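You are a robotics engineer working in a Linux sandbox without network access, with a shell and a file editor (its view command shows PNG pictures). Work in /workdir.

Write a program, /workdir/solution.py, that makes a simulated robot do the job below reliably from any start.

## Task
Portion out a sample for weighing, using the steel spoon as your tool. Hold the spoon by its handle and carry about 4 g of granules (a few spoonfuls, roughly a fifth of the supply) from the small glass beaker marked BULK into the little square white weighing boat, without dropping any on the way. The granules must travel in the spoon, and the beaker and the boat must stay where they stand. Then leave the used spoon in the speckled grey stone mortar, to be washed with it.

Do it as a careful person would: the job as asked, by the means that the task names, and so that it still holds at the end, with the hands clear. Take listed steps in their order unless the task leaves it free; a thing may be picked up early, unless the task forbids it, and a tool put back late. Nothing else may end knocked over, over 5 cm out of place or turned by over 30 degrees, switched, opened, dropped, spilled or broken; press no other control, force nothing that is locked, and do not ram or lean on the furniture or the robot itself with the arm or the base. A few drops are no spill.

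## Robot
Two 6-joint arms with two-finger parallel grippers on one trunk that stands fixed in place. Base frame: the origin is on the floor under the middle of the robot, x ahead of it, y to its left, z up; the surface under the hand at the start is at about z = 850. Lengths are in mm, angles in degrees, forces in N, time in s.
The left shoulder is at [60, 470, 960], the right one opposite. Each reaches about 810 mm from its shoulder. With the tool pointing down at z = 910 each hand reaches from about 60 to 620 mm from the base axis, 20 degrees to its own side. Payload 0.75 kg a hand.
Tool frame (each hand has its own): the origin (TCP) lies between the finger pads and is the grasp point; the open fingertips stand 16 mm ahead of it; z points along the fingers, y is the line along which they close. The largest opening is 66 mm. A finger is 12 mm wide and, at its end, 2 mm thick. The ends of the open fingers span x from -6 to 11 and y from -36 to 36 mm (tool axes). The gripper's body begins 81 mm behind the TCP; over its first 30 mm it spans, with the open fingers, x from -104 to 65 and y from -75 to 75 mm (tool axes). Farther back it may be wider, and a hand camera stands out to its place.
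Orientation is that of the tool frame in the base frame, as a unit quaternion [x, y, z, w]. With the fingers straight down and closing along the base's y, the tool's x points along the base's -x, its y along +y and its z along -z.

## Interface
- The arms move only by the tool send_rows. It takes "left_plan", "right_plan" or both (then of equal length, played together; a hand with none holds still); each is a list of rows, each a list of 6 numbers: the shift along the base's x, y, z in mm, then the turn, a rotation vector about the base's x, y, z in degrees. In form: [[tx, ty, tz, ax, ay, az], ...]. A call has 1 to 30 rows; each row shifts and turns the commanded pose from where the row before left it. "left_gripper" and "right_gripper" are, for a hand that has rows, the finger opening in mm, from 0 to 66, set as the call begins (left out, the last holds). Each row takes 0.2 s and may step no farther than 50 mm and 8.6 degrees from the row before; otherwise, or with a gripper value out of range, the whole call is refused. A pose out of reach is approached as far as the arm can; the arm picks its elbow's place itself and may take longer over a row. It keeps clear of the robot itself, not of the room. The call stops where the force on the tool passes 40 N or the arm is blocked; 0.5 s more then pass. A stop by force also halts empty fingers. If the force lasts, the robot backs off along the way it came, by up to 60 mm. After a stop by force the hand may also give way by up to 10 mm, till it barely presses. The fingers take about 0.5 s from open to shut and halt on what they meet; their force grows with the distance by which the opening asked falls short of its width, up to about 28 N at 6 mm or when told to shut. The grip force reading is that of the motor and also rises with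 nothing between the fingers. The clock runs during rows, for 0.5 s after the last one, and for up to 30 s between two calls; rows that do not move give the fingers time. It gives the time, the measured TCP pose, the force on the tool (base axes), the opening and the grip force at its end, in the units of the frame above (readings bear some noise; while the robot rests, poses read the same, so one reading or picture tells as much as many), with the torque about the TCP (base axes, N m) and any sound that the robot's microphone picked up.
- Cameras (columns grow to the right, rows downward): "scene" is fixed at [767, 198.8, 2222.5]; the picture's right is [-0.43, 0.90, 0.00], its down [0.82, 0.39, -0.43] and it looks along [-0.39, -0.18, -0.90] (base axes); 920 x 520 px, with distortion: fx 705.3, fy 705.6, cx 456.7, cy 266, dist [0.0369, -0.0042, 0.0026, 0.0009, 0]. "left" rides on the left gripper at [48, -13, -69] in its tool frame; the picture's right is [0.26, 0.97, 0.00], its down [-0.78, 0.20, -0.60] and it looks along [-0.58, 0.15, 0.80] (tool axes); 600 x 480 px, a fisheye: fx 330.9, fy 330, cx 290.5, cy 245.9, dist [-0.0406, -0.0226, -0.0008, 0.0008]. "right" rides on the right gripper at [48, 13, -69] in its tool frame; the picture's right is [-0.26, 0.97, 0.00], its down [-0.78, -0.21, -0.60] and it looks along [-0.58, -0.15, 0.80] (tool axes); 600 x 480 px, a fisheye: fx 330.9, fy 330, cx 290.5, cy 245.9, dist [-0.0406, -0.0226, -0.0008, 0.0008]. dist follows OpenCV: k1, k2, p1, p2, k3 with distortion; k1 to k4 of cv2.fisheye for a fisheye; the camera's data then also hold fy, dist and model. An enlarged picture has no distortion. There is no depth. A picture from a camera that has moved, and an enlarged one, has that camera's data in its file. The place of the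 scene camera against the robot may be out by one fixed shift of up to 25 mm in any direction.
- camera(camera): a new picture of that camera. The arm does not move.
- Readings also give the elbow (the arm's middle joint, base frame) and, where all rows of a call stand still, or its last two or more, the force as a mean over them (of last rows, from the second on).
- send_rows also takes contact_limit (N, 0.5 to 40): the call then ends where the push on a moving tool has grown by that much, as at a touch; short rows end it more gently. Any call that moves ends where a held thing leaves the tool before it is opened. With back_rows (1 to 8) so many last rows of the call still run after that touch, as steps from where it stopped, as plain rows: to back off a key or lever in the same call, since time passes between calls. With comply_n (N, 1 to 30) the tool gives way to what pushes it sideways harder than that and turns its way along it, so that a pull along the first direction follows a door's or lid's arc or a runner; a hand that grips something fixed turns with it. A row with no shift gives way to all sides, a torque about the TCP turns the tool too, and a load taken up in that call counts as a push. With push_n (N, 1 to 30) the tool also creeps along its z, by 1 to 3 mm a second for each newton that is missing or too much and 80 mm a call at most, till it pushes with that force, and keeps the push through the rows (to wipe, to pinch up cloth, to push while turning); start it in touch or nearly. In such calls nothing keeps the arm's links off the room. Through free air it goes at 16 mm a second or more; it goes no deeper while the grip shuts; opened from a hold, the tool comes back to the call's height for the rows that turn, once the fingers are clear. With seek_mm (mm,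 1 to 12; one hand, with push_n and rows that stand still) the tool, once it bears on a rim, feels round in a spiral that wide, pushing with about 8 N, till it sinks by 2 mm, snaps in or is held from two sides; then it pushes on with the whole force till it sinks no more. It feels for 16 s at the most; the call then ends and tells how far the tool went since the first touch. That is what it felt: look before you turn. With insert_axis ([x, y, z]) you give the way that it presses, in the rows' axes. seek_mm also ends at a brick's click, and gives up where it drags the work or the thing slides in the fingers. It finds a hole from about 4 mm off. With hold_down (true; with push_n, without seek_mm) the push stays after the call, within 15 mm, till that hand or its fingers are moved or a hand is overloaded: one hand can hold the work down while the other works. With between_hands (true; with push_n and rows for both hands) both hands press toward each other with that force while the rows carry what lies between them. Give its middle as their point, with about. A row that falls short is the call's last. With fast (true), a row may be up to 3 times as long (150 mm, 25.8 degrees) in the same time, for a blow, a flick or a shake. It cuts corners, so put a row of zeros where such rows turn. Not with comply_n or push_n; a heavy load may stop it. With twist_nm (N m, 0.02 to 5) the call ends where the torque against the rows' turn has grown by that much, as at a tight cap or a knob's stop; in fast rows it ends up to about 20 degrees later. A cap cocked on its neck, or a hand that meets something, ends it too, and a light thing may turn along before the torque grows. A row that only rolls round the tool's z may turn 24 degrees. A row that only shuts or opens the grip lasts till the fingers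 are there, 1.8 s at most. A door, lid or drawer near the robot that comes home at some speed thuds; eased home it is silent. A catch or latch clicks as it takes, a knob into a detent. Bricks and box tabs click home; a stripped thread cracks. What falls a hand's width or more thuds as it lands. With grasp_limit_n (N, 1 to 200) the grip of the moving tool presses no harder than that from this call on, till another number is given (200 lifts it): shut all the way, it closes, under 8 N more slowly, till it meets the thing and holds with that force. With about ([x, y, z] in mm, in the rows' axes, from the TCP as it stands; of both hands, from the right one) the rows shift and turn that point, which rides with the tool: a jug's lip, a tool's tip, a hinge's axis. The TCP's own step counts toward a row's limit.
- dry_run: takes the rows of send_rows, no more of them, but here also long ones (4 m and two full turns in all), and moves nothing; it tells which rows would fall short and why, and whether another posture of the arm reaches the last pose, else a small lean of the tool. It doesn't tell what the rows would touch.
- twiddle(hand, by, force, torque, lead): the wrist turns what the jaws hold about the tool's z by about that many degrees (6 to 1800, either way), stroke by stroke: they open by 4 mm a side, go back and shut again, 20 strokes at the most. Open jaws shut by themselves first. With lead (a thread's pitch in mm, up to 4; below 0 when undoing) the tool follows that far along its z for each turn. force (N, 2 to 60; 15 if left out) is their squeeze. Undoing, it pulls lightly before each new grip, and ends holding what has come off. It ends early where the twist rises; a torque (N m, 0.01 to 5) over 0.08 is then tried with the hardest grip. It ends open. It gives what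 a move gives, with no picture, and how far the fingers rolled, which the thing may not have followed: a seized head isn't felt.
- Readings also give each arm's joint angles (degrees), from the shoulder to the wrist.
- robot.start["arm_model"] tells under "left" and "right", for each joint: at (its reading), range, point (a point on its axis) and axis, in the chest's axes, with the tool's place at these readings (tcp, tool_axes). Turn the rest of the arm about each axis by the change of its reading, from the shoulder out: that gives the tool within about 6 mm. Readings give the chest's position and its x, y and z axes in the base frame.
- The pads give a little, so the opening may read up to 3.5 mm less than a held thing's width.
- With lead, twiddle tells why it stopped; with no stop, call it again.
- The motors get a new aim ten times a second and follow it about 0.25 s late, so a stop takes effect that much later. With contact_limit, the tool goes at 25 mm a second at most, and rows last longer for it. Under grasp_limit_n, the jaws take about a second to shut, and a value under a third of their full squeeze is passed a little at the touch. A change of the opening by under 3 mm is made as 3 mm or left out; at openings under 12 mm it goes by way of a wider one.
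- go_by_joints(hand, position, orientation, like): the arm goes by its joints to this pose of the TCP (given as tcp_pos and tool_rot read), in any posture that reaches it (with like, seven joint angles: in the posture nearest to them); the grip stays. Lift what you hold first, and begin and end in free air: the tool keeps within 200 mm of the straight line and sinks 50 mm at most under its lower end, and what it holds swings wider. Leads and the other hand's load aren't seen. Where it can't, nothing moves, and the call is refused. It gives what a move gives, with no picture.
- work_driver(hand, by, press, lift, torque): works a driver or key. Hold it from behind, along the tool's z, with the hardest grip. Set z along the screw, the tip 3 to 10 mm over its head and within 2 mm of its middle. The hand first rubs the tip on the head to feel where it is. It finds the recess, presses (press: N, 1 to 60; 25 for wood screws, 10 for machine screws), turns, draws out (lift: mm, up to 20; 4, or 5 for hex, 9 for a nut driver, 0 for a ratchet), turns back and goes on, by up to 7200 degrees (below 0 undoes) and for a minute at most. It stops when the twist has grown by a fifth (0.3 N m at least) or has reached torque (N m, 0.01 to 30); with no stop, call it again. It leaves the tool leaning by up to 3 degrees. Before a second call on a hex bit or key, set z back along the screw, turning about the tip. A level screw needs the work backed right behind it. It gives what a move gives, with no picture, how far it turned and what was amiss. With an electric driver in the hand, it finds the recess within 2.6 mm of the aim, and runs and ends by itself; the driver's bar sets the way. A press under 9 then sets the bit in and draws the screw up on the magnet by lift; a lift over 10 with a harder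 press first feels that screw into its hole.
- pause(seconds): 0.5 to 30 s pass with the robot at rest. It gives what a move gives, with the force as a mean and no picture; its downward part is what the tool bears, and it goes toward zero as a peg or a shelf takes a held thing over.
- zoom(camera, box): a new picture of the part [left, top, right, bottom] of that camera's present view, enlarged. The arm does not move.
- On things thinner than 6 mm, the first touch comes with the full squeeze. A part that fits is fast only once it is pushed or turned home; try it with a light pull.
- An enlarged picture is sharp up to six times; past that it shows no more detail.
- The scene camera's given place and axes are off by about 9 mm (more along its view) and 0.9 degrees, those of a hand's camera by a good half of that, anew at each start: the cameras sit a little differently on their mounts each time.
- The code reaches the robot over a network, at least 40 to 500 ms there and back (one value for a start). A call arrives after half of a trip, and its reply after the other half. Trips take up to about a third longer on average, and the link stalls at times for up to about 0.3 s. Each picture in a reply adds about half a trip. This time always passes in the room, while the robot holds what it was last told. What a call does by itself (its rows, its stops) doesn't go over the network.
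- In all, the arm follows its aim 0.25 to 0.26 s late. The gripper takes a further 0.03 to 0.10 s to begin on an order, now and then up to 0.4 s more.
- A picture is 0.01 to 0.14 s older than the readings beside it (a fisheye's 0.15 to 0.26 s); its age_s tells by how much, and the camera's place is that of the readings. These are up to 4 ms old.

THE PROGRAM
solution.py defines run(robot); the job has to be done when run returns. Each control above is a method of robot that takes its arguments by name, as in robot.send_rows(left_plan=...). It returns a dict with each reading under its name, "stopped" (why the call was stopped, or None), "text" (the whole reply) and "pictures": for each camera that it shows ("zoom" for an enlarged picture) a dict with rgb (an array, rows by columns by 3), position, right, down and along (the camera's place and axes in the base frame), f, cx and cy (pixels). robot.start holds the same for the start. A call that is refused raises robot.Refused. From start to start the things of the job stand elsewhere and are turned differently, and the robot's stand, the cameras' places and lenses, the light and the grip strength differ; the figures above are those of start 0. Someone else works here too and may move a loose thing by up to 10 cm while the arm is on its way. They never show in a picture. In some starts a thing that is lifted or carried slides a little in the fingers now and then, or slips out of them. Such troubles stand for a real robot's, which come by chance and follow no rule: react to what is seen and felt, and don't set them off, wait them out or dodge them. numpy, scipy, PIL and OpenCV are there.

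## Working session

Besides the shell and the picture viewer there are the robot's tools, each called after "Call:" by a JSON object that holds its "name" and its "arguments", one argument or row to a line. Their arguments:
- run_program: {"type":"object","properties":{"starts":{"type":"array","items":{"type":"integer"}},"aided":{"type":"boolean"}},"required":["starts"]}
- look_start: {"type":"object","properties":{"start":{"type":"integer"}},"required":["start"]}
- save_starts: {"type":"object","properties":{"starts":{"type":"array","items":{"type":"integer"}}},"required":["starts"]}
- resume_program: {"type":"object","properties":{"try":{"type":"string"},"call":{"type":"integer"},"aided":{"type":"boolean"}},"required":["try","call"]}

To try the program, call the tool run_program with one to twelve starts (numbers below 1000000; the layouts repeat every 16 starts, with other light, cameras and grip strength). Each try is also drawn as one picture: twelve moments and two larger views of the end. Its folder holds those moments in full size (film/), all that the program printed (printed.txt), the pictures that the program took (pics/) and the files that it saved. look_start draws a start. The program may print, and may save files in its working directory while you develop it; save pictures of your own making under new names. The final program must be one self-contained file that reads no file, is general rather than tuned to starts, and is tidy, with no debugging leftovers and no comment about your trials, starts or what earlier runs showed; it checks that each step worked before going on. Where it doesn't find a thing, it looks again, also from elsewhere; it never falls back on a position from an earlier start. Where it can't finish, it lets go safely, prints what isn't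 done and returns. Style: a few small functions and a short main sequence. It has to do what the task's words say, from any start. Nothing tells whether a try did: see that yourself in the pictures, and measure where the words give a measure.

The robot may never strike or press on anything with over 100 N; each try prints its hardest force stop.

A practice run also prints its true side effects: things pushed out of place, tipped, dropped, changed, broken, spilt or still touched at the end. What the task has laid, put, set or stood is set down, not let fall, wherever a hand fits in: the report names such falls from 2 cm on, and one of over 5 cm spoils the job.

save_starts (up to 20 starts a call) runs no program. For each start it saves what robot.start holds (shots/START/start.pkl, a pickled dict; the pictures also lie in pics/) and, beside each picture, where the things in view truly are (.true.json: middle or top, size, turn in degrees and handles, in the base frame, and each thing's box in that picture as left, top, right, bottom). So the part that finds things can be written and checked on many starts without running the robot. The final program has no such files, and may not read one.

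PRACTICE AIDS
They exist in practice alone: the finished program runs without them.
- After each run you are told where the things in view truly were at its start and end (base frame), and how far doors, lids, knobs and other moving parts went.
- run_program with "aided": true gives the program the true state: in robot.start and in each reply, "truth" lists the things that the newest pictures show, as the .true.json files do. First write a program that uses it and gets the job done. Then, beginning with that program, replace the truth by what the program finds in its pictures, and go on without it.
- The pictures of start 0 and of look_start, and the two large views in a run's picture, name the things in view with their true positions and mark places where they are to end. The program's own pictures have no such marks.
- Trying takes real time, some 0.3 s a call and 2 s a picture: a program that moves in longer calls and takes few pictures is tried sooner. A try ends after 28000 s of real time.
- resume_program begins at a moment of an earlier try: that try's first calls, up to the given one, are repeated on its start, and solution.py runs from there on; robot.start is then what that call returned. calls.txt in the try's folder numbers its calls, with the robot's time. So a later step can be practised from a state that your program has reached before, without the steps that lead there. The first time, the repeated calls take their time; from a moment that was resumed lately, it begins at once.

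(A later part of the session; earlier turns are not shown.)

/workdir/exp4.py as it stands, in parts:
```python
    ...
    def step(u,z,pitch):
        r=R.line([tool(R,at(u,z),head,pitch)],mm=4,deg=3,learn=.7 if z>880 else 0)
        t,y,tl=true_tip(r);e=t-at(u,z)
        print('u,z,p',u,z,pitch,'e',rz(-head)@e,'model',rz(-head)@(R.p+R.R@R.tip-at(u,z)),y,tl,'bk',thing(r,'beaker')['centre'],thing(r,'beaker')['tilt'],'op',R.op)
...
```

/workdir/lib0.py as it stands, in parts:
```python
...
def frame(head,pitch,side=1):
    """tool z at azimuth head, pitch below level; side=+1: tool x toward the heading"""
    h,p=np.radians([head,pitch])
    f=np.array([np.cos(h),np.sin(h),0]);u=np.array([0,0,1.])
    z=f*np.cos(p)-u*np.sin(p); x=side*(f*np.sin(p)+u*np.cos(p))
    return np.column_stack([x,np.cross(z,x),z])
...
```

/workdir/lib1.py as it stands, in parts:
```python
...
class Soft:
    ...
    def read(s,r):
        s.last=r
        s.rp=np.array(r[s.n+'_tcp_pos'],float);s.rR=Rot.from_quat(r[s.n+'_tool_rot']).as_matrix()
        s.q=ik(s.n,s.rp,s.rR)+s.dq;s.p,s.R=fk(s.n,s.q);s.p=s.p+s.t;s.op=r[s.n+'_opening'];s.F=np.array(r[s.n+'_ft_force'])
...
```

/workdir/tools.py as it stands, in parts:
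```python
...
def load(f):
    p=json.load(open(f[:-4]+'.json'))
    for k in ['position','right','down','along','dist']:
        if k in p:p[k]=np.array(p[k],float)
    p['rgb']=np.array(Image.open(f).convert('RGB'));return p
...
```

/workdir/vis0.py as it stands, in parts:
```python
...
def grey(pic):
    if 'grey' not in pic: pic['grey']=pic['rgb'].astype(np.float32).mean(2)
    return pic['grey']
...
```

```bash
cd /workdir && mkdir -p src && cat > src/a_geom.py <<'E'
import cv2
import numpy as np
from scipy.ndimage import gaussian_filter1d
from scipy.optimize import least_squares
from scipy.spatial.transform import Rotation

TABLE = 850.0
UP = np.array([0.0, 0.0, 1.0])
BEAKER_HEIGHT, BEAKER_RIM, BEAKER_BORE = 72.5, 26.9, 24.0
BOAT_HEIGHT, BOAT_HALF = 16.0, 30.4
MORTAR_HEIGHT, MORTAR_RADIUS = 90.0, 64.0

# The spoon in its own frame: origin at the tip, x from the handle to the tip, z up when it lies flat.
SPOON_X = np.array([-140, -138.7, -136.8, -133.8, -126, -116, -106, -96, -87, -77, -67, -57, -50, -47, -44.3,
                    -40.3, -35.4, -30.5, -24.6, -17.7, -12.8, -7.9, -3.9, -1, 0])
SPOON_HALF = np.array([0, 2.7, 4.1, 4.7, 4.6, 4.2, 3.8, 3.3, 2.9, 2.4, 2.1, 2.1, 2.5, 3.7, 7.2,
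                       10.5, 12.8, 14, 14.4, 13.7, 12.3, 9.8, 6.9, 3, 0])
SPOON_EDGE = np.array([-7.1, -7.2, -7.3, -7.5, -8, -7.4, -5.5, -3.7, -2.1, -0.3, 1.5, 3, 2.9, 2.2, 1.3,
                       0.5, 0, 0, 0, 0, 0, 0, 0, 0, 0])
SPOON_DEPTH = 9.3


class Trouble(Exception):
    """A step did not work."""


def turn(vector):
    return Rotation.from_rotvec(vector, degrees=True).as_matrix()


def turn_of(matrix):
    return Rotation.from_matrix(matrix).as_rotvec(degrees=True)


def rx(a):
    c, s = np.cos(np.radians(a)), np.sin(np.radians(a))
    return np.array([[1, 0, 0], [0, c, -s], [0, s, c]])


def ry(a):
    c, s = np.cos(np.radians(a)), np.sin(np.radians(a))
    return np.array([[c, 0, s], [0, 1, 0], [-s, 0, c]])


def rz(a):
    c, s = np.cos(np.radians(a)), np.sin(np.radians(a))
    return np.array([[c, -s, 0], [s, c, 0], [0, 0, 1]])


def pose(position, axes=np.eye(3)):
    matrix = np.eye(4)
    matrix[:3, :3], matrix[:3, 3] = axes, position
    return matrix


def apply(frame, points):
    return np.asarray(points, float) @ frame[:3, :3].T + frame[:3, 3]


def nudge(step):
    return pose(step[:3], turn(step[3:]))


def azimuth(vector):
    return np.degrees(np.arctan2(vector[1], vector[0]))


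inv, norm = np.linalg.inv, np.linalg.norm
E
cat > src/c_vision.py <<'E'


class View:
    """A picture together with the pose of its camera."""

    def __init__(self, picture, frame=None):
        self.lens, self.rgb = picture, picture['rgb']
        self.grey = self.rgb.astype(np.float32).mean(2)
        self.given = pose(picture['position'], np.column_stack([picture[k] for k in ('right', 'down', 'along')]))
        self.frame = self.given if frame is None else frame

    def project(self, points):
        x, y, z = np.moveaxis((np.asarray(points, float) - self.frame[:3, 3]) @ self.frame[:3, :3], -1, 0)
        model, k = self.lens.get('model'), self.lens.get('dist')
        if model == 'fisheye':
            r = np.hypot(x, y) + 1e-9
            t = np.arctan2(r, z)
            scale = t * (1 + k[0] * t**2 + k[1] * t**4 + k[2] * t**6 + k[3] * t**8) / r
            a, b = x * scale, y * scale
        else:
            a, b = x / np.maximum(z, 1), y / np.maximum(z, 1)
            if k is not None and len(k) == 5:
                r = a * a + b * b
                scale = 1 + k[0] * r + k[1] * r**2 + k[4] * r**3
                a, b = (a * scale + 2 * k[2] * a * b + k[3] * (r + 2 * a * a),
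                        b * scale + 2 * k[3] * a * b + k[2] * (r + 2 * b * b))
        f = self.lens['f']
        return np.stack([f * a + self.lens['cx'], self.lens.get('fy', f) * b + self.lens['cy']], -1)

    def inside(self, pixels, margin=3):
        return ((pixels >= margin) & (pixels < np.array(self.grey.shape[::-1]) - margin)).all(-1)

    def sample(self, pixels, image=None):
        u, v = np.moveaxis(pixels.astype(np.float32), -1, 0)
        return cv2.remap(self.grey if image is None else image, u, v, cv2.INTER_LINEAR,
                         borderMode=cv2.BORDER_REPLICATE)

    def from_above(self, centre, half, step, image=None):
        """The picture laid on the level plane through centre, and the point under each of its pixels."""
        half = np.broadcast_to(half, 2)
        x, y = np.meshgrid(np.arange(-half[0], half[0], step), np.arange(-half[1], half[1], step))
        points = np.stack([x, y, 0 * x], -1) + centre
        image = self.grey if image is None else image
        blur = 0.4 * step * self.lens['f'] / norm(centre - self.frame[:3, 3])
        if blur > 0.6:
            image = cv2.GaussianBlur(image, (0, 0), blur)
        return self.sample(self.project(points), image), points


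def stencil(half, step):
    ticks = np.arange(-round(half / step), round(half / step) + 1) * step
    return np.meshgrid(ticks, ticks)


def best_match(image, points, templates, method=cv2.TM_CCOEFF_NORMED):
    """The score, the place and the key of the template that fits best."""
    found = []
    for key, template in templates.items():
        _, score, _, (u, v) = cv2.minMaxLoc(cv2.matchTemplate(image, template.astype(np.float32), method))
        found.append((score, points[v + len(template) // 2, u + len(template) // 2], key))
    return max(found, key=lambda match: match[0])


def contrast(image, size):
    """How much each pixel stands out from the bench round it."""
    ground = cv2.medianBlur(np.clip(image, 0, 255).astype(np.uint8), size).astype(np.float32)
    slope = np.hypot(cv2.Sobel(image, cv2.CV_32F, 1, 0), cv2.Sobel(image, cv2.CV_32F, 0, 1)) / 4
    return np.minimum((np.abs(image - ground) + slope) / (ground + 15), 0.6)


def spot_beaker(view, centre, half):
    image, points = view.from_above(np.r_[centre[:2], TABLE + BEAKER_HEIGHT], np.add(half, 36), 0.8)
    image = cv2.GaussianBlur(image, (0, 0), 0.8)
    ridges = cv2.morphologyEx(image, cv2.MORPH_TOPHAT, cv2.getStructuringElement(cv2.MORPH_ELLIPSE, (9, 9)))
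    radius, rings = np.hypot(*stencil(35, 0.8)), {}
    for size in (0.9, 0.95, 1, 1.05, 1.1):
        off = np.abs(radius - BEAKER_RIM * size)
        ring, flanks = np.exp(-0.5 * (off / 1.2)**2), np.exp(-0.5 * (off - 4)**2)
        rings[size] = ring / ring.sum() - flanks / flanks.sum()
    score, place, size = best_match(np.minimum(ridges / (image + 10), 0.35), points, rings, cv2.TM_CCORR)
    return score / 0.04, pose(place), size


def spot_boat(view, centre, half):
    image, points = view.from_above(np.r_[centre[:2], TABLE + BOAT_HEIGHT], np.add(half, 46), 1.5)
    x, y = stencil(45, 1.5)
    squares = {}
    for yaw in range(0, 90, 6):
        (c, s), _ = rz(yaw)[:2, :2].T
        squares[yaw] = np.clip(BOAT_HALF - np.maximum(np.abs(x * c + y * s), np.abs(y * c - x * s)), -1, 1)
    score, place, yaw = best_match(image, points, squares)
    return score / 0.7, pose(place, rz(yaw)), 1


def spot_mortar(view, centre, half):
    image, points = view.from_above(np.r_[centre[:2], TABLE + MORTAR_HEIGHT], np.add(half, 80), 2)
    speckle = cv2.GaussianBlur(contrast(image, 9), (0, 0), 1.2)
    disc = np.clip(MORTAR_RADIUS - np.hypot(*stencil(78, 2)), -2, 2)
    score, place, _ = best_match(speckle, points, {0: disc - disc.mean()}, cv2.TM_CCORR)
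    return score / np.abs(disc).sum() / 0.05, pose(place), 1


def spot_spoon(view, centre, half):
    image, points = view.from_above(np.r_[centre[:2], TABLE + 7], np.add(half, 82), 1.5)
    x, y = stencil(80, 1.5)
    shapes = {}
    for yaw in range(0, 360, 4):
        (c, s), _ = rz(yaw)[:2, :2].T
        along, across = x * c + y * s - 70, np.abs(y * c - x * s)
        off = np.hypot(np.maximum(np.abs(along + 70) - 70, 0),
                       np.maximum(across - np.interp(along, SPOON_X, SPOON_HALF), 0))
        shape = np.zeros_like(x)
        for part in (along < -92, (along >= -92) & (along < -46), along >= -46):
            body, ground = part & (off < 0.7), part & (off > 3) & (off < 10)
            shape += body / body.sum() - 1.5 * ground / ground.sum()
        shapes[yaw] = shape / 3
    score, place, yaw = best_match(contrast(image, 25), points, shapes, cv2.TM_CCORR)
    return score / 0.15, pose(place + rz(yaw) @ [70, 0, SPOON_DEPTH - 7], rz(yaw)), 1
E
cat > t6.py <<'E'
import pickle,json,glob,time
for f in ('a_geom','c_vision'):exec(open(f'src/{f}.py').read())
np.set_printoptions(precision=2,suppress=True)
for s in range(32):
    st=pickle.load(open(f'shots/{s}/start.pkl','rb'));v=View(st['pictures']['scene'])
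    T=json.load(open(glob.glob(f'shots/{s}/pics/*scene.true.json')[0]))['things'];o=[]
    for n,f in (('spoon',spot_spoon),('beaker',spot_beaker),('boat',spot_boat),('mortar',spot_mortar)):
        t=next(t for t in T if n in t['name']);t0=time.time()
        sc,F,k=f(v,np.array([390,-80,0]),(190,440));c=apply(F,[-70,0,0]) if n=='spoon' else F[:3,3]
        e=c[:2]-t['centre'][:2]
        o.append('%s %.1f %4d %4d%s'%(n[:2],sc,*e,' *' if norm(e)>45 else '  ')+(' %4d'%((azimuth(F[:3,0])-t['yaw']+180)%360-180) if n=='spoon' else ''))
    print(s,' | '.join(o))
E
time python3 t6.py
```

```text
0 sp 2.0   25    4      4 | be 5.3   22    3   | bo 1.4   21    1   | mo 2.3   30   -1  
1 sp 2.3  -26  -16      0 | be 4.8  -25  -15   | bo 1.4  -27  -17   | mo 1.9  -20   -7  
2 sp 2.3  -14  -17      0 | be 4.9  -11  -16   | bo 1.3  -12  -18   | mo 2.1  -13  -18  
3 sp 1.9   20  -14      3 | be 4.2   20  -11   | bo 1.4   21  -11   | mo 2.2   21   -2  
4 sp 1.5 -118 -125 *   23 | be 5.0  -12  -23   | bo 1.4  -11  -25   | mo 2.4   -7  -23  
5 sp 2.5    0   12      1 | be 5.2    0    9   | bo 1.4    1    7   | mo 3.1    2    2  
6 sp 2.0   23   13      0 | be 5.3   23   16   | bo 1.4   21   16   | mo 1.8   13   22  
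7 sp 2.3  -20   13     -2 | be 5.1  -16    9   | bo 1.4  -13   12   | mo 2.7   -3   10  
8 sp 1.7   17   30      1 | be 6.0   17   32   | bo 1.4   13   33   | mo 2.6   -3   30  
9 sp 2.3   -2   -9      2 | be 3.9   -7   -6   | bo 1.4  -10   -9   | mo 1.7  -11    3  
10 sp 2.1   -1   11      3 | be 5.3    0   14   | bo 1.4    1   13   | mo 3.2    0   15  
11 sp 2.2  -17   33     -2 | be 2.1  -16   33   | bo 1.4  -15   34   | mo 1.9  -12   39  
12 sp 2.0   26   15      5 | be 4.9   24   15   | bo 1.4   22   13   | mo 2.3   22   14  
13 sp 2.4    3   -5      0 | be 4.2    1   -6   | bo 1.4    1   -8   | mo 2.2    0   -7  
14 sp 1.9   -1   35      1 | be 5.3   -6   31   | bo 1.4   -7   35   | mo 2.6   -7   35  
15 sp 2.2  -38    9      0 | be 5.3  -37    7   | bo 1.4  -40    7   | mo 2.1  -32   11  
16 sp 1.9   25  -15      4 | be 5.8   22  -12   | bo 1.4   20  -15   | mo 2.7   22  -15  
17 sp 1.6 -144  -25 *  -20 | be 5.2    2   15   | bo 1.4    2   19   | mo 1.3   36  -23  
18 sp 2.4  -28    2      0 | be 4.5  -27    0   | bo 1.4  -29    0   | mo 1.9  -33    0  
19 sp 1.5   38  -27 * -177 | be 3.6   15   15   | bo 1.4   15   17   | mo 2.3   17   22  
20 sp 2.0   29   16      2 | be 5.0   26   13   | bo 1.4   27   13   | mo 2.5   25   11  
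21 sp 2.5   33    2      1 | be 5.2   32    4   | bo 1.4   31    4   | mo 2.7   34    8  
22 sp 2.1   -2  -10      0 | be 5.3   -2   -5   | bo 1.4   -4   -6   | mo 2.6   -3   -2  
23 sp 2.1    3   13     -2 | be 5.2    4   14   | bo 1.4    3   17   | mo 1.7   11   24  
24 sp 2.3  -17   13      1 | be 6.2  -20   15   | bo 1.4  -21   13   | mo 3.0  -37    8  
25 sp 2.5   17   17      2 | be 5.0   19   13   | bo 1.4   21   15   | mo 2.7   23   13  
26 sp 2.2   33  -10      3 | be 5.3   32   -8   | bo 1.4   34   -9   | mo 2.4   34   -1  
27 sp 1.8   17  -23     -2 | be 5.0   13  -21   | bo 1.4   13  -20   | mo 3.1   12  -19  
28 sp 2.2   34   12      1 | be 5.5   33   11   | bo 1.4   36   10   | mo 2.2   40    8  
29 sp 1.6    3   32     -1 | be 5.2    0   31   | bo 1.4   -2   29   | mo 2.3    2   27  
30 sp 2.5   -6   -4      1 | be 3.4   -2   -6   | bo 1.4   -4   -8   | mo 2.1    1  -11  
31 sp 1.6  -42 -151 *   12 | be 5.2   11  -12   | bo 1.4   12  -14   | mo 2.0   16   -7  
real	0m13.281s
user	0m12.659s
sys	0m0.749s
```

```bash
cd /workdir && cat > src/b_arm.py <<'E'


SHOULDER = np.array([60.0, -470.0, 960.0])
UPPER_ARM, FOREARM, HAND = np.array([59.55, 0, 300]), 300.0, 199.7
JOINT_LOW, JOINT_HIGH = np.array([-60, -60, 22, -165, 12, -168]), np.array([120, 66, 160, 165, 121, 168])
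SAG = np.array([0, 0.16, 0.12, 0.5, 0.3, 0])               # degrees a joint gives for each N m of gravity
FRICTION = np.array([0.15, 1.05, 0.45, 0.2, 0.25, 0.15])   # degrees a joint trails its command


def forward(q):
    upper = rz(q[0]) @ ry(q[1])
    fore = upper @ ry(q[2])
    axes = fore @ rz(q[3]) @ ry(q[4]) @ rz(q[5])
    return pose(SHOULDER + upper @ UPPER_ARM + fore[:, 2] * FOREARM + axes[:, 2] * HAND, axes)


def inverse(tool):
    """The right arm's joint angles for a tool pose; stretched toward it where it is out of reach."""
    wrist = tool[:3, 3] - tool[:3, 2] * HAND - SHOULDER
    upper, crook = norm(UPPER_ARM), np.degrees(np.arctan2(UPPER_ARM[0], UPPER_ARM[2]))
    bend = np.arccos(np.clip((wrist @ wrist - upper**2 - FOREARM**2) / (2 * upper * FOREARM), -1, 1))
    lean = np.arctan2(norm(wrist[:2]), wrist[2]) - np.arctan2(FOREARM * np.sin(bend), upper + FOREARM * np.cos(bend))
    m = (rz(azimuth(wrist)) @ ry(np.degrees(lean + bend))).T @ tool[:3, :3]
    return np.array([azimuth(wrist), np.degrees(lean) - crook, np.degrees(bend) + crook, azimuth(m[:, 2]),
                     np.degrees(np.arccos(np.clip(m[2, 2], -1, 1))), azimuth([-m[2, 0], m[2, 1]])])


def gravity_torque(q):
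    upper = rz(q[0]) @ ry(q[1])
    fore = upper @ ry(q[2])
    roll = fore @ rz(q[3])
    hand = 72 * (roll @ ry(q[4]))[:, 2]
    lower = hand + 1.35 * FOREARM * fore[:, 2]
    levers = [hand, lower + 2.2 * upper @ UPPER_ARM, lower, hand, hand, hand]
    axes = [UP, upper[:, 1], upper[:, 1], fore[:, 2], roll[:, 1], UP]
    return 9.81e-3 * np.einsum('ij,ij->i', np.cross(UP, levers), axes)


def pointing(heading, pitch):
    """Tool axes with the fingers pitch degrees below level and the camera's side toward heading."""
    return rz(heading) @ ry(pitch + 90) @ rz(180)


def between(start, end, mm, degrees):
    """Even steps from one pose to another, the first left out."""
    shift, twist = end[:3, 3] - start[:3, 3], turn_of(end[:3, :3] @ start[:3, :3].T)
    count = int(max(norm(shift) / mm, norm(twist) / degrees)) + 1
    return [pose(start[:3, 3] + shift * k, turn(twist * k) @ start[:3, :3]) for k in np.arange(1, count + 1) / count]


def by_joints(start, end, degrees=5):
    return list(np.linspace(start, end, int(np.abs(end - start).max() / degrees) + 2)[1:])


class Arm:
    """The right arm, with its joints' zero errors, sag and friction made up for."""

    def __init__(self, robot):
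        self.robot, self.zero, self.heading = robot, np.zeros(6), np.zeros(6)
        self.trim = np.zeros((2, 6))
        self.read(robot.start)
        self.given_mount = self.mount = inv(self.reading) @ View(robot.start['pictures']['right']).given

    def read(self, reply):
        self.reading = pose(reply['right_tcp_pos'], Rotation.from_quat(reply['right_tool_rot']).as_matrix())
        self.opening = reply['right_opening']

    @property
    def q(self):
        return inverse(self.reading) + self.zero

    @property
    def tool(self):
        return forward(self.q)

    def reset(self, hand, tool):
        """Sends a hand to a known commanded pose."""
        self.read(self.robot.go_by_joints(hand=hand, position=tool[:3, 3].tolist(),
                                          orientation=Rotation.from_matrix(tool[:3, :3]).as_quat().tolist()))
        if hand == 'right':
            self.command, self.goal = tool, self.q

    def aim_for(self, q):
        trim = np.where(self.heading > 0, self.trim[1], self.trim[0])
        return forward(q - self.zero - SAG * gravity_torque(q) + FRICTION * self.heading + trim)

    def play(self, path, rest=0, grip=None, touching=False):
        """Moves through a list of joint angles. Returns how far the tool rests from the last of them."""
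        rows, here = [], self.q
        for q in path:
            moving = np.abs(q - here) > 0.06
            self.heading, here = np.where(moving, np.sign(q - here), self.heading), np.where(moving, q, here)
            for step in between(self.command, self.aim_for(q), 49, 8.5):
                rows.append([*(step - self.command)[:3, 3], *turn_of(step[:3, :3] @ self.command[:3, :3].T)])
                self.command = step
        rows = np.array(rows + [[0] * 6] * rest, float).tolist()
        for first in range(0, len(rows), 30):
            fingers = {} if grip is None else {'right_gripper': grip}
            reply = self.robot.send_rows(right_plan=rows[first:first + 30], **fingers)
            self.read(reply)
            if reply['stopped']:
                self.command, self.goal = self.reading, self.q
                raise Trouble(reply['stopped'])
        self.goal = path[-1]
        miss = self.tool[:3, 3] - forward(self.goal)[:3, 3]
        if LOG is not None: LOG.append(dict(q=self.q, goal=self.goal, c=inverse(self.command) + self.zero, h=self.heading, touching=touching, miss=miss))  # DEV
        if norm(miss) > 20:
            self.command, self.goal = self.aim_for(self.q), self.q
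            raise Trouble('the arm fell short of its goal')
        if not touching:
            self.trim[(self.heading > 0).astype(int), range(6)] -= 0.6 * np.clip(self.q - self.goal, -1, 1)
        return miss

    def line(self, tools, mm=20, degrees=6, **options):
        """Moves the tool in straight lines through the poses."""
        steps = [forward(self.goal)]
        for tool in tools:
            steps += between(steps[-1], tool, mm, degrees)
        return self.play([inverse(step) for step in steps[1:]], **options)

    def look(self, at=None, half=None):
        """A picture from the hand; enlarged round a point, where one is given."""
        view = self.view_of(self.robot.camera(camera='right')['pictures']['right']) if at is None else None
        if view is None:
            self.wide.frame = self.tool @ self.mount
            view = self.view_of(enlarged(self.robot, 'right', self.wide, at, half))
        else:
            self.wide = View(view.lens)
        return view

    def view_of(self, picture):
        view = View(picture)
        view.angles = inverse(view.given @ inv(self.given_mount))
        view.tool = forward(view.angles + self.zero)
        view.frame = view.tool @ self.mount
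        return view
E
cat > src/d_fit.py <<'E'


def enlarged(robot, camera, view, at, half):
    """An enlarged picture of what lies within half of a point."""
    size = np.array(view.grey.shape[::-1])
    reach = min(view.lens['f'] * half / norm(at - view.frame[:3, 3]), size.min() / 2)
    centre = np.clip(view.project(at), reach, size - reach)
    box = np.r_[centre - reach, centre + reach].round().astype(int).tolist()
    return robot.zoom(camera=camera, box=box)['pictures']['zoom']


def loop_outline(x, y, z, spacing):
    """Points along a closed line that runs anticlockwise, and its direction at each."""
    corners = np.column_stack(np.broadcast_arrays(x, y, z))
    corners = np.vstack([corners, corners[:1]])
    length = np.r_[0, np.cumsum(norm(np.diff(corners, axis=0), axis=1))]
    marks = np.arange(0, length[-1], spacing)
    here, back, ahead = (np.column_stack([np.interp((marks + d) % length[-1], length, c) for c in corners.T])
                         for d in (0, -1, 1))
    return here, (ahead - back) / 2


ROUND = np.radians(np.arange(0, 360, 2))
CORNERS = np.radians([a + b for a in (0, 90, 180, 270) for b in np.linspace(1, 89, 8)])
OUTLINES = {
    'beaker': loop_outline(BEAKER_RIM * np.cos(ROUND), BEAKER_RIM * np.sin(ROUND), 0, 2),
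    'boat': loop_outline(*(7 * f(CORNERS) + (BOAT_HALF - 7) * np.sign(f(CORNERS)) for f in (np.cos, np.sin)), 0, 3),
    'mortar': loop_outline(MORTAR_RADIUS * np.cos(ROUND), MORTAR_RADIUS * np.sin(ROUND), -4, 4),
    'spoon': loop_outline(np.r_[SPOON_X, SPOON_X[-2:0:-1]], np.r_[-SPOON_HALF, SPOON_HALF[-2:0:-1]],
                          np.r_[SPOON_EDGE, SPOON_EDGE[-2:0:-1]], 1.5)}


def edge_strength(name, lines):
    """How well each place along lines that run outward across the thing's outline suits that outline."""
    if name == 'beaker':
        lines = gaussian_filter1d(lines, 5, axis=1)
        flanks = np.roll(lines, 24, 1), np.roll(lines, -24, 1)
        return (lines - 0.5 * np.maximum(*flanks) - 0.25 * np.add(*flanks)) / 25
    if name == 'boat':
        return -gaussian_filter1d(lines, 4, axis=1, order=1) / 4
    slope = np.abs(gaussian_filter1d(lines, 2, axis=1, order=1))
    slope /= slope + 0.8
    beyond = np.mean([np.roll(slope, -k, 1) for k in range(8, 28, 2)], 0)
    return (slope - 1.5 * beyond) * 3


def find_edges(view, name, frame, reach):
    """For each point of the outline: the edge pixel near it, the way across (mm a pixel) and a weight."""
    points, directions = OUTLINES[name]
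    pixels = view.project(apply(frame, points))
    along = view.project(apply(frame, points + 0.2 * directions)) - pixels
    across = np.c_[-along[:, 1], along[:, 0]] / (norm(along, axis=1)[:, None] + 1e-9)
    if (view.frame[:3, 3] - frame[:3, 3]) @ frame[:3, 2] < 0:
        across = -across
    scale = view.lens['f'] / norm(apply(frame, points) - view.frame[:3, 3], axis=1)[:, None]
    offsets = np.arange(-reach - 3, reach + 3.05, 0.1)
    lines = view.sample(pixels[:, None] + (across * scale)[:, None] * offsets[:, None])
    strength, offsets = edge_strength(name, lines)[:, 30:-30], offsets[30:-30]
    best = np.argmax(strength * np.exp(-0.5 * (offsets / reach)**2), 1)
    weight = np.clip(strength[np.arange(len(best)), best], 0, 1)
    return pixels + across * scale * offsets[best, None], across / scale, weight, view.inside(pixels)


def fit_outline(views, name, guess, spread, reaches=(5, 3, 1.5, 0.8)):
    """The pose near guess (spread: mm and degrees, own axes) at which the outline meets the pictures' edges,
    and the share of the outline in view that does."""
    points, step, spread = OUTLINES[name][0], np.zeros(6), np.array(spread, float)

    def gaps(step):
        placed = apply(guess @ nudge(step), points)
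        return np.concatenate([((view.project(placed) - e[0]) * e[1]).sum(1) for view, e in zip(views, edges)])

    for reach in reaches:
        edges = [find_edges(view, name, guess @ nudge(step), reach) for view in views]
        weight, seen = (np.concatenate([e[k] for e in edges]) for k in (2, 3))
        step = least_squares(lambda s: np.r_[np.arcsinh(gaps(s) * 5 / reach) * weight * seen / 2, s / spread],
                             step, loss='soft_l1', x_scale=spread, max_nfev=12).x
    good = (np.abs(gaps(step)) < 0.2 + 0.3 * reaches[-1]) & (weight > 0.4) & seen
    return guess @ nudge(step), good.sum() / max(seen.sum(), len(seen) / 2)


SPOTTERS = {'beaker': spot_beaker, 'boat': spot_boat, 'mortar': spot_mortar, 'spoon': spot_spoon}


def sight(view, name, near, half):
    """Where a thing lies from the camera, by its outline alone; None where it isn't seen."""
    score, frame, size = SPOTTERS[name](view, near, half)
    frame[:3, 3] = view.frame[:3, 3] + (frame[:3, 3] - view.frame[:3, 3]) / size
    frame, share = fit_outline([view], name, frame, [10, 10, 20, 4, 4, 10], (6, 4, 2, 1))
    return (inv(view.frame) @ frame)[:3, 3] if score > 1 and share > 0.75 else None


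def adjust(given_mount, sightings, places):
    """The joints' zero errors, the camera's mount and the things' places that fit all sightings together."""
    names = list(places)
    spread = np.r_[0.4, 0.6, 4, 4, 4, 4, 4, 4, 0.4, 0.4, 0.4, 3, [60] * 2 * len(names), [0.004] * len(names)]

    def unpack(x):
        shifts = x[12:12 + 2 * len(names)].reshape(-1, 2)
        return (np.r_[0, x[:5]], given_mount @ nudge(x[5:11]),
                {name: places[name] + np.r_[shift, x[11]] for name, shift in zip(names, shifts)})

    def errors(x):
        zero, mount, found = unpack(x)
        out = []
        for angles, name, seen in sightings:
            off = apply(inv(forward(angles + zero) @ mount), found[name]) - seen * (1 + x[names.index(name) - len(names)])
            out.append(off - 0.75 * seen * (off @ seen) / (seen @ seen))
        return np.array(out)

    x = np.zeros(len(spread))
    for loss in ('linear', 'cauchy'):
        x = least_squares(lambda x: np.r_[errors(x).ravel() / 0.8, x / spread / 2.5], x, loss=loss, x_scale=spread).x
    return (*unpack(x), norm(errors(x), axis=1))
E
cat > dev.py <<'E'
import pickle,json,glob,time,sys,os
LOG=None
for f in sorted(glob.glob('/workdir/src/*.py')):exec(open(f).read())
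np.set_printoptions(precision=2,suppress=True,linewidth=170)
from PIL import Image
def load(f):
    p=json.load(open(f[:-4]+'.json'))
    for k in ['position','right','down','along','dist']:
        if k in p:p[k]=np.array(p[k],float)
    p['rgb']=np.array(Image.open(f).convert('RGB'));return p
class Fake:
    def __init__(s,n):s.start=pickle.load(open(f'/workdir/shots/{n}/start.pkl','rb'))
def save(f,im):Image.fromarray(im).save(f)
def vcat(ims):
    w=max(i.shape[1] for i in ims);return np.vstack([np.pad(i,((0,0),(0,w-i.shape[1]),(0,0))) for i in ims])
def hcat(ims):
    h=max(i.shape[0] for i in ims);return np.hstack([np.pad(i,((0,h-i.shape[0]),(0,0),(0,0))) for i in ims])
def grid(ims,c):return vcat([hcat(ims[i:i+c]) for i in range(0,len(ims),c)])
def draw(view,name,frame,k=3,pad=15,reach=None,txt=''):
    uv=view.project(apply(frame,OUTLINES[name][0]));ok=view.inside(uv,0)
    if not ok.any():return view.rgb
    lo=np.maximum(uv[ok].min(0)-pad,0).astype(int);hi=(uv[ok].max(0)+pad).astype(int)
    im=cv2.resize(view.rgb[lo[1]:hi[1],lo[0]:hi[0]],None,fx=k,fy=k,interpolation=cv2.INTER_CUBIC)
    for p in uv[ok]:cv2.circle(im,tuple((((p-lo+.5)*k-.5)*16).astype(int)),16,(255,0,0),-1,16,4)
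    if reach:
        e=find_edges(view,name,frame,reach)
        for p,w in zip(e[0],e[2]):
            if w>.4:cv2.circle(im,tuple((((p-lo+.5)*k-.5)*16).astype(int)),16,(0,255,0),-1,16,4)
    cv2.putText(im,txt,(2,14),0,.5,(255,255,0));return im
E
cat > t7.py <<'E'
exec(open('dev.py').read())
rng=np.random.default_rng(0)
for s in (10,6,5):
    log=pickle.load(open(f'runs/011_start{s}/log.pkl','rb'));arm=Arm(Fake(s));S=[]
    pl={'beaker':np.r_[log[0]['b']['centre'][:2],922.5],'boat':np.r_[log[0]['bo']['centre'][:2],866]}
    t0=time.time()
    for e in log[::2]:
        v=arm.view_of(e['pic']);S.append([(v.angles,n,c) for n in pl for c in [sight(v,n,pl[n],70)] if c is not None])
    print(s,'views',len(S),'sightings',sum(map(len,S)),time.time()-t0)
    z,m,f,r=adjust(arm.given_mount,sum(S,[]),pl)
    print('  all',z,(m-arm.given_mount)[:3,3],turn_of(m[:3,:3]@arm.given_mount[:3,:3].T),'dz',f['boat'][2]-866,'res',np.percentile(r,[50,90,100]))
    for n in (5,7,9):
        E=[]
        for k in range(6):
            idx=np.clip(np.round(np.linspace(0,len(S)-1,n)+rng.uniform(-1.5,1.5,n)),0,len(S)-1).astype(int)
            z1,m1,f1,r1=adjust(arm.given_mount,sum([S[i] for i in idx],[]),pl)
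            tip=apply(m@inv(m1),[0,0,14])-[0,0,14]
            q=inverse(pose([380,-280,865],pointing(100,55)));A,B=forward(q+z),forward(q+z1)
            E.append(np.r_[tip,(A[2,:3]-B[2,:3])*57.3,A[2,3]-f['boat'][2]-B[2,3]+f1['boat'][2]])
        print('  n',n,'rms tip,gravity,z',np.sqrt(np.mean(np.square(E),0)))
E
time python3 t7.py; python3 -c "
exec(open('/workdir/dev.py').read())
import importlib
g={};exec(open('/workdir/lib0.py').read()+open('/workdir/lib1.py').read(),g)
q=np.array([20,30,80,25,70,10.]);print(gravity_torque(q),g['gravity'](q),np.abs(pointing(30,55)-g['frame'](30,55)).max(),inverse(forward(q)))"
```

```text
10 views 24 sightings 45 1.700057029724121
  all [ 0.    0.26 -0.06 -4.91 -0.41  0.37] [-6.22 -1.67  0.29] [ 0.07 -0.31  0.  ] dz -0.49569964841657566 res [0.23 0.39 0.6 ]
  n 5 rms tip,gravity,z [0.36 0.25 0.92 0.1  0.38 0.06 0.38]
  n 7 rms tip,gravity,z [0.3  0.14 0.85 0.05 0.32 0.03 0.56]
  n 9 rms tip,gravity,z [0.11 0.17 0.3  0.06 0.19 0.03 0.23]
6 views 26 sightings 51 1.8208606243133545
  all [ 0.   -0.18  0.   -3.11  1.69 -2.  ] [-0.34  2.56  1.22] [-0.1   0.2  -0.04] dz 2.1833203155861156 res [0.33 0.64 1.79]
  n 5 rms tip,gravity,z [0.47 0.39 1.22 0.07 0.1  0.05 1.4 ]
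  n 7 rms tip,gravity,z [0.33 0.09 1.32 0.13 0.26 0.09 0.68]
  n 9 rms tip,gravity,z [0.35 0.11 1.02 0.08 0.22 0.05 0.77]
5 views 15 sightings 26 0.9613871574401855
  all [ 0.    0.12 -0.81 -0.69  4.3   5.02] [ 3.63 -1.49 -7.15] [ 0.09 -0.3   0.06] dz 0.9633036516822813 res [0.18 0.33 2.26]
  n 5 rms tip,gravity,z [0.1  0.1  0.45 0.1  0.11 0.08 0.36]
  n 7 rms tip,gravity,z [0.17 0.09 0.69 0.1  0.21 0.09 0.59]
  n 9 rms tip,gravity,z [0.09 0.07 0.47 0.07 0.19 0.06 0.3 ]
[ 0.   8.1  3.8 -0.3 -0.   0. ] [-0.   8.1  3.8 -0.3 -0.  -0. ] 2.220446049250313e-16 [20. 30. 80. 25. 70. 10.]
real	0m14.164s
user	0m13.899s
sys	0m0.352s
```

```bash
cd /workdir && cat > t8.py <<'E'
exec(open('dev.py').read())
arm=Arm(Fake(10));arm.zero=np.array([0,.26,-.06,-4.91,-.41,.37]);arm.mount=pose([-6.22,-1.67,.29])@arm.given_mount;arm.mount[:3,:3]=turn([.07,-.31,0])@arm.mount[:3,:3]
ims=[]
for f in ['012_start10/pics/005','012_start10/pics/010','012_start10/pics/013','012_start10/pics/018']:
    v=arm.view_of(load(f'runs/{f}_right.png'))
    sc,F,_=spot_spoon(v,np.array([400,-270,0]),90)
    G,sh=fit_outline([v],'spoon',F,[6,6,1,12,.5,5])
    print(f,sc,sh,G[:3,3],Rotation.from_matrix(G[:3,:3]).as_euler('ZYX',degrees=True))
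    ims.append(draw(v,'spoon',G,3,reach=.8))
for f in ['014_start10/pics/039','014_start10/pics/047','014_start10/pics/058']:
    v=arm.view_of(load(f'runs/{f}_right.png'))
    hold=inv(pose([0,0,0],pointing(0,60)))@pose([105.7,0,-4.7])
    G,sh=fit_outline([v],'spoon',v.tool@hold,[4,2,4,8,3,2]);H=inv(v.tool@hold)@G
    print(f,sh,H[:3,3],turn_of(H[:3,:3]))
    ims.append(draw(v,'spoon',G,3,reach=.8))
save('v/a.png',grid(ims,7))
E
python3 t8.py
```

```text
012_start10/pics/005 2.265940109888713 0.5414634146341464 [ 349.31 -220.81  863.11] [116.2    0.36  -1.65]
012_start10/pics/010 0.9331067403157552 0.31443298969072164 [ 382.31 -289.64  859.34] [ 93.69  -0.57 -28.08]
012_start10/pics/013 0.9703852732976278 0.2975609756097561 [ 360.48 -302.06  859.35] [ 62.38  -0.28 -21.24]
012_start10/pics/018 1.5225526690483093 0.9760479041916168 [ 440.54 -199.15  859.34] [ 98.1    2.01 -14.84]
014_start10/pics/039 0.6571428571428571 [2.33 0.84 0.89] [2.62 1.   0.57]
014_start10/pics/047 0.6754966887417219 [  1.67   1.21 -11.05] [1.74 6.18 0.4 ]
014_start10/pics/058 0.7291666666666666 [ 1.97  0.13 -2.39] [2.59 2.71 0.01]
```

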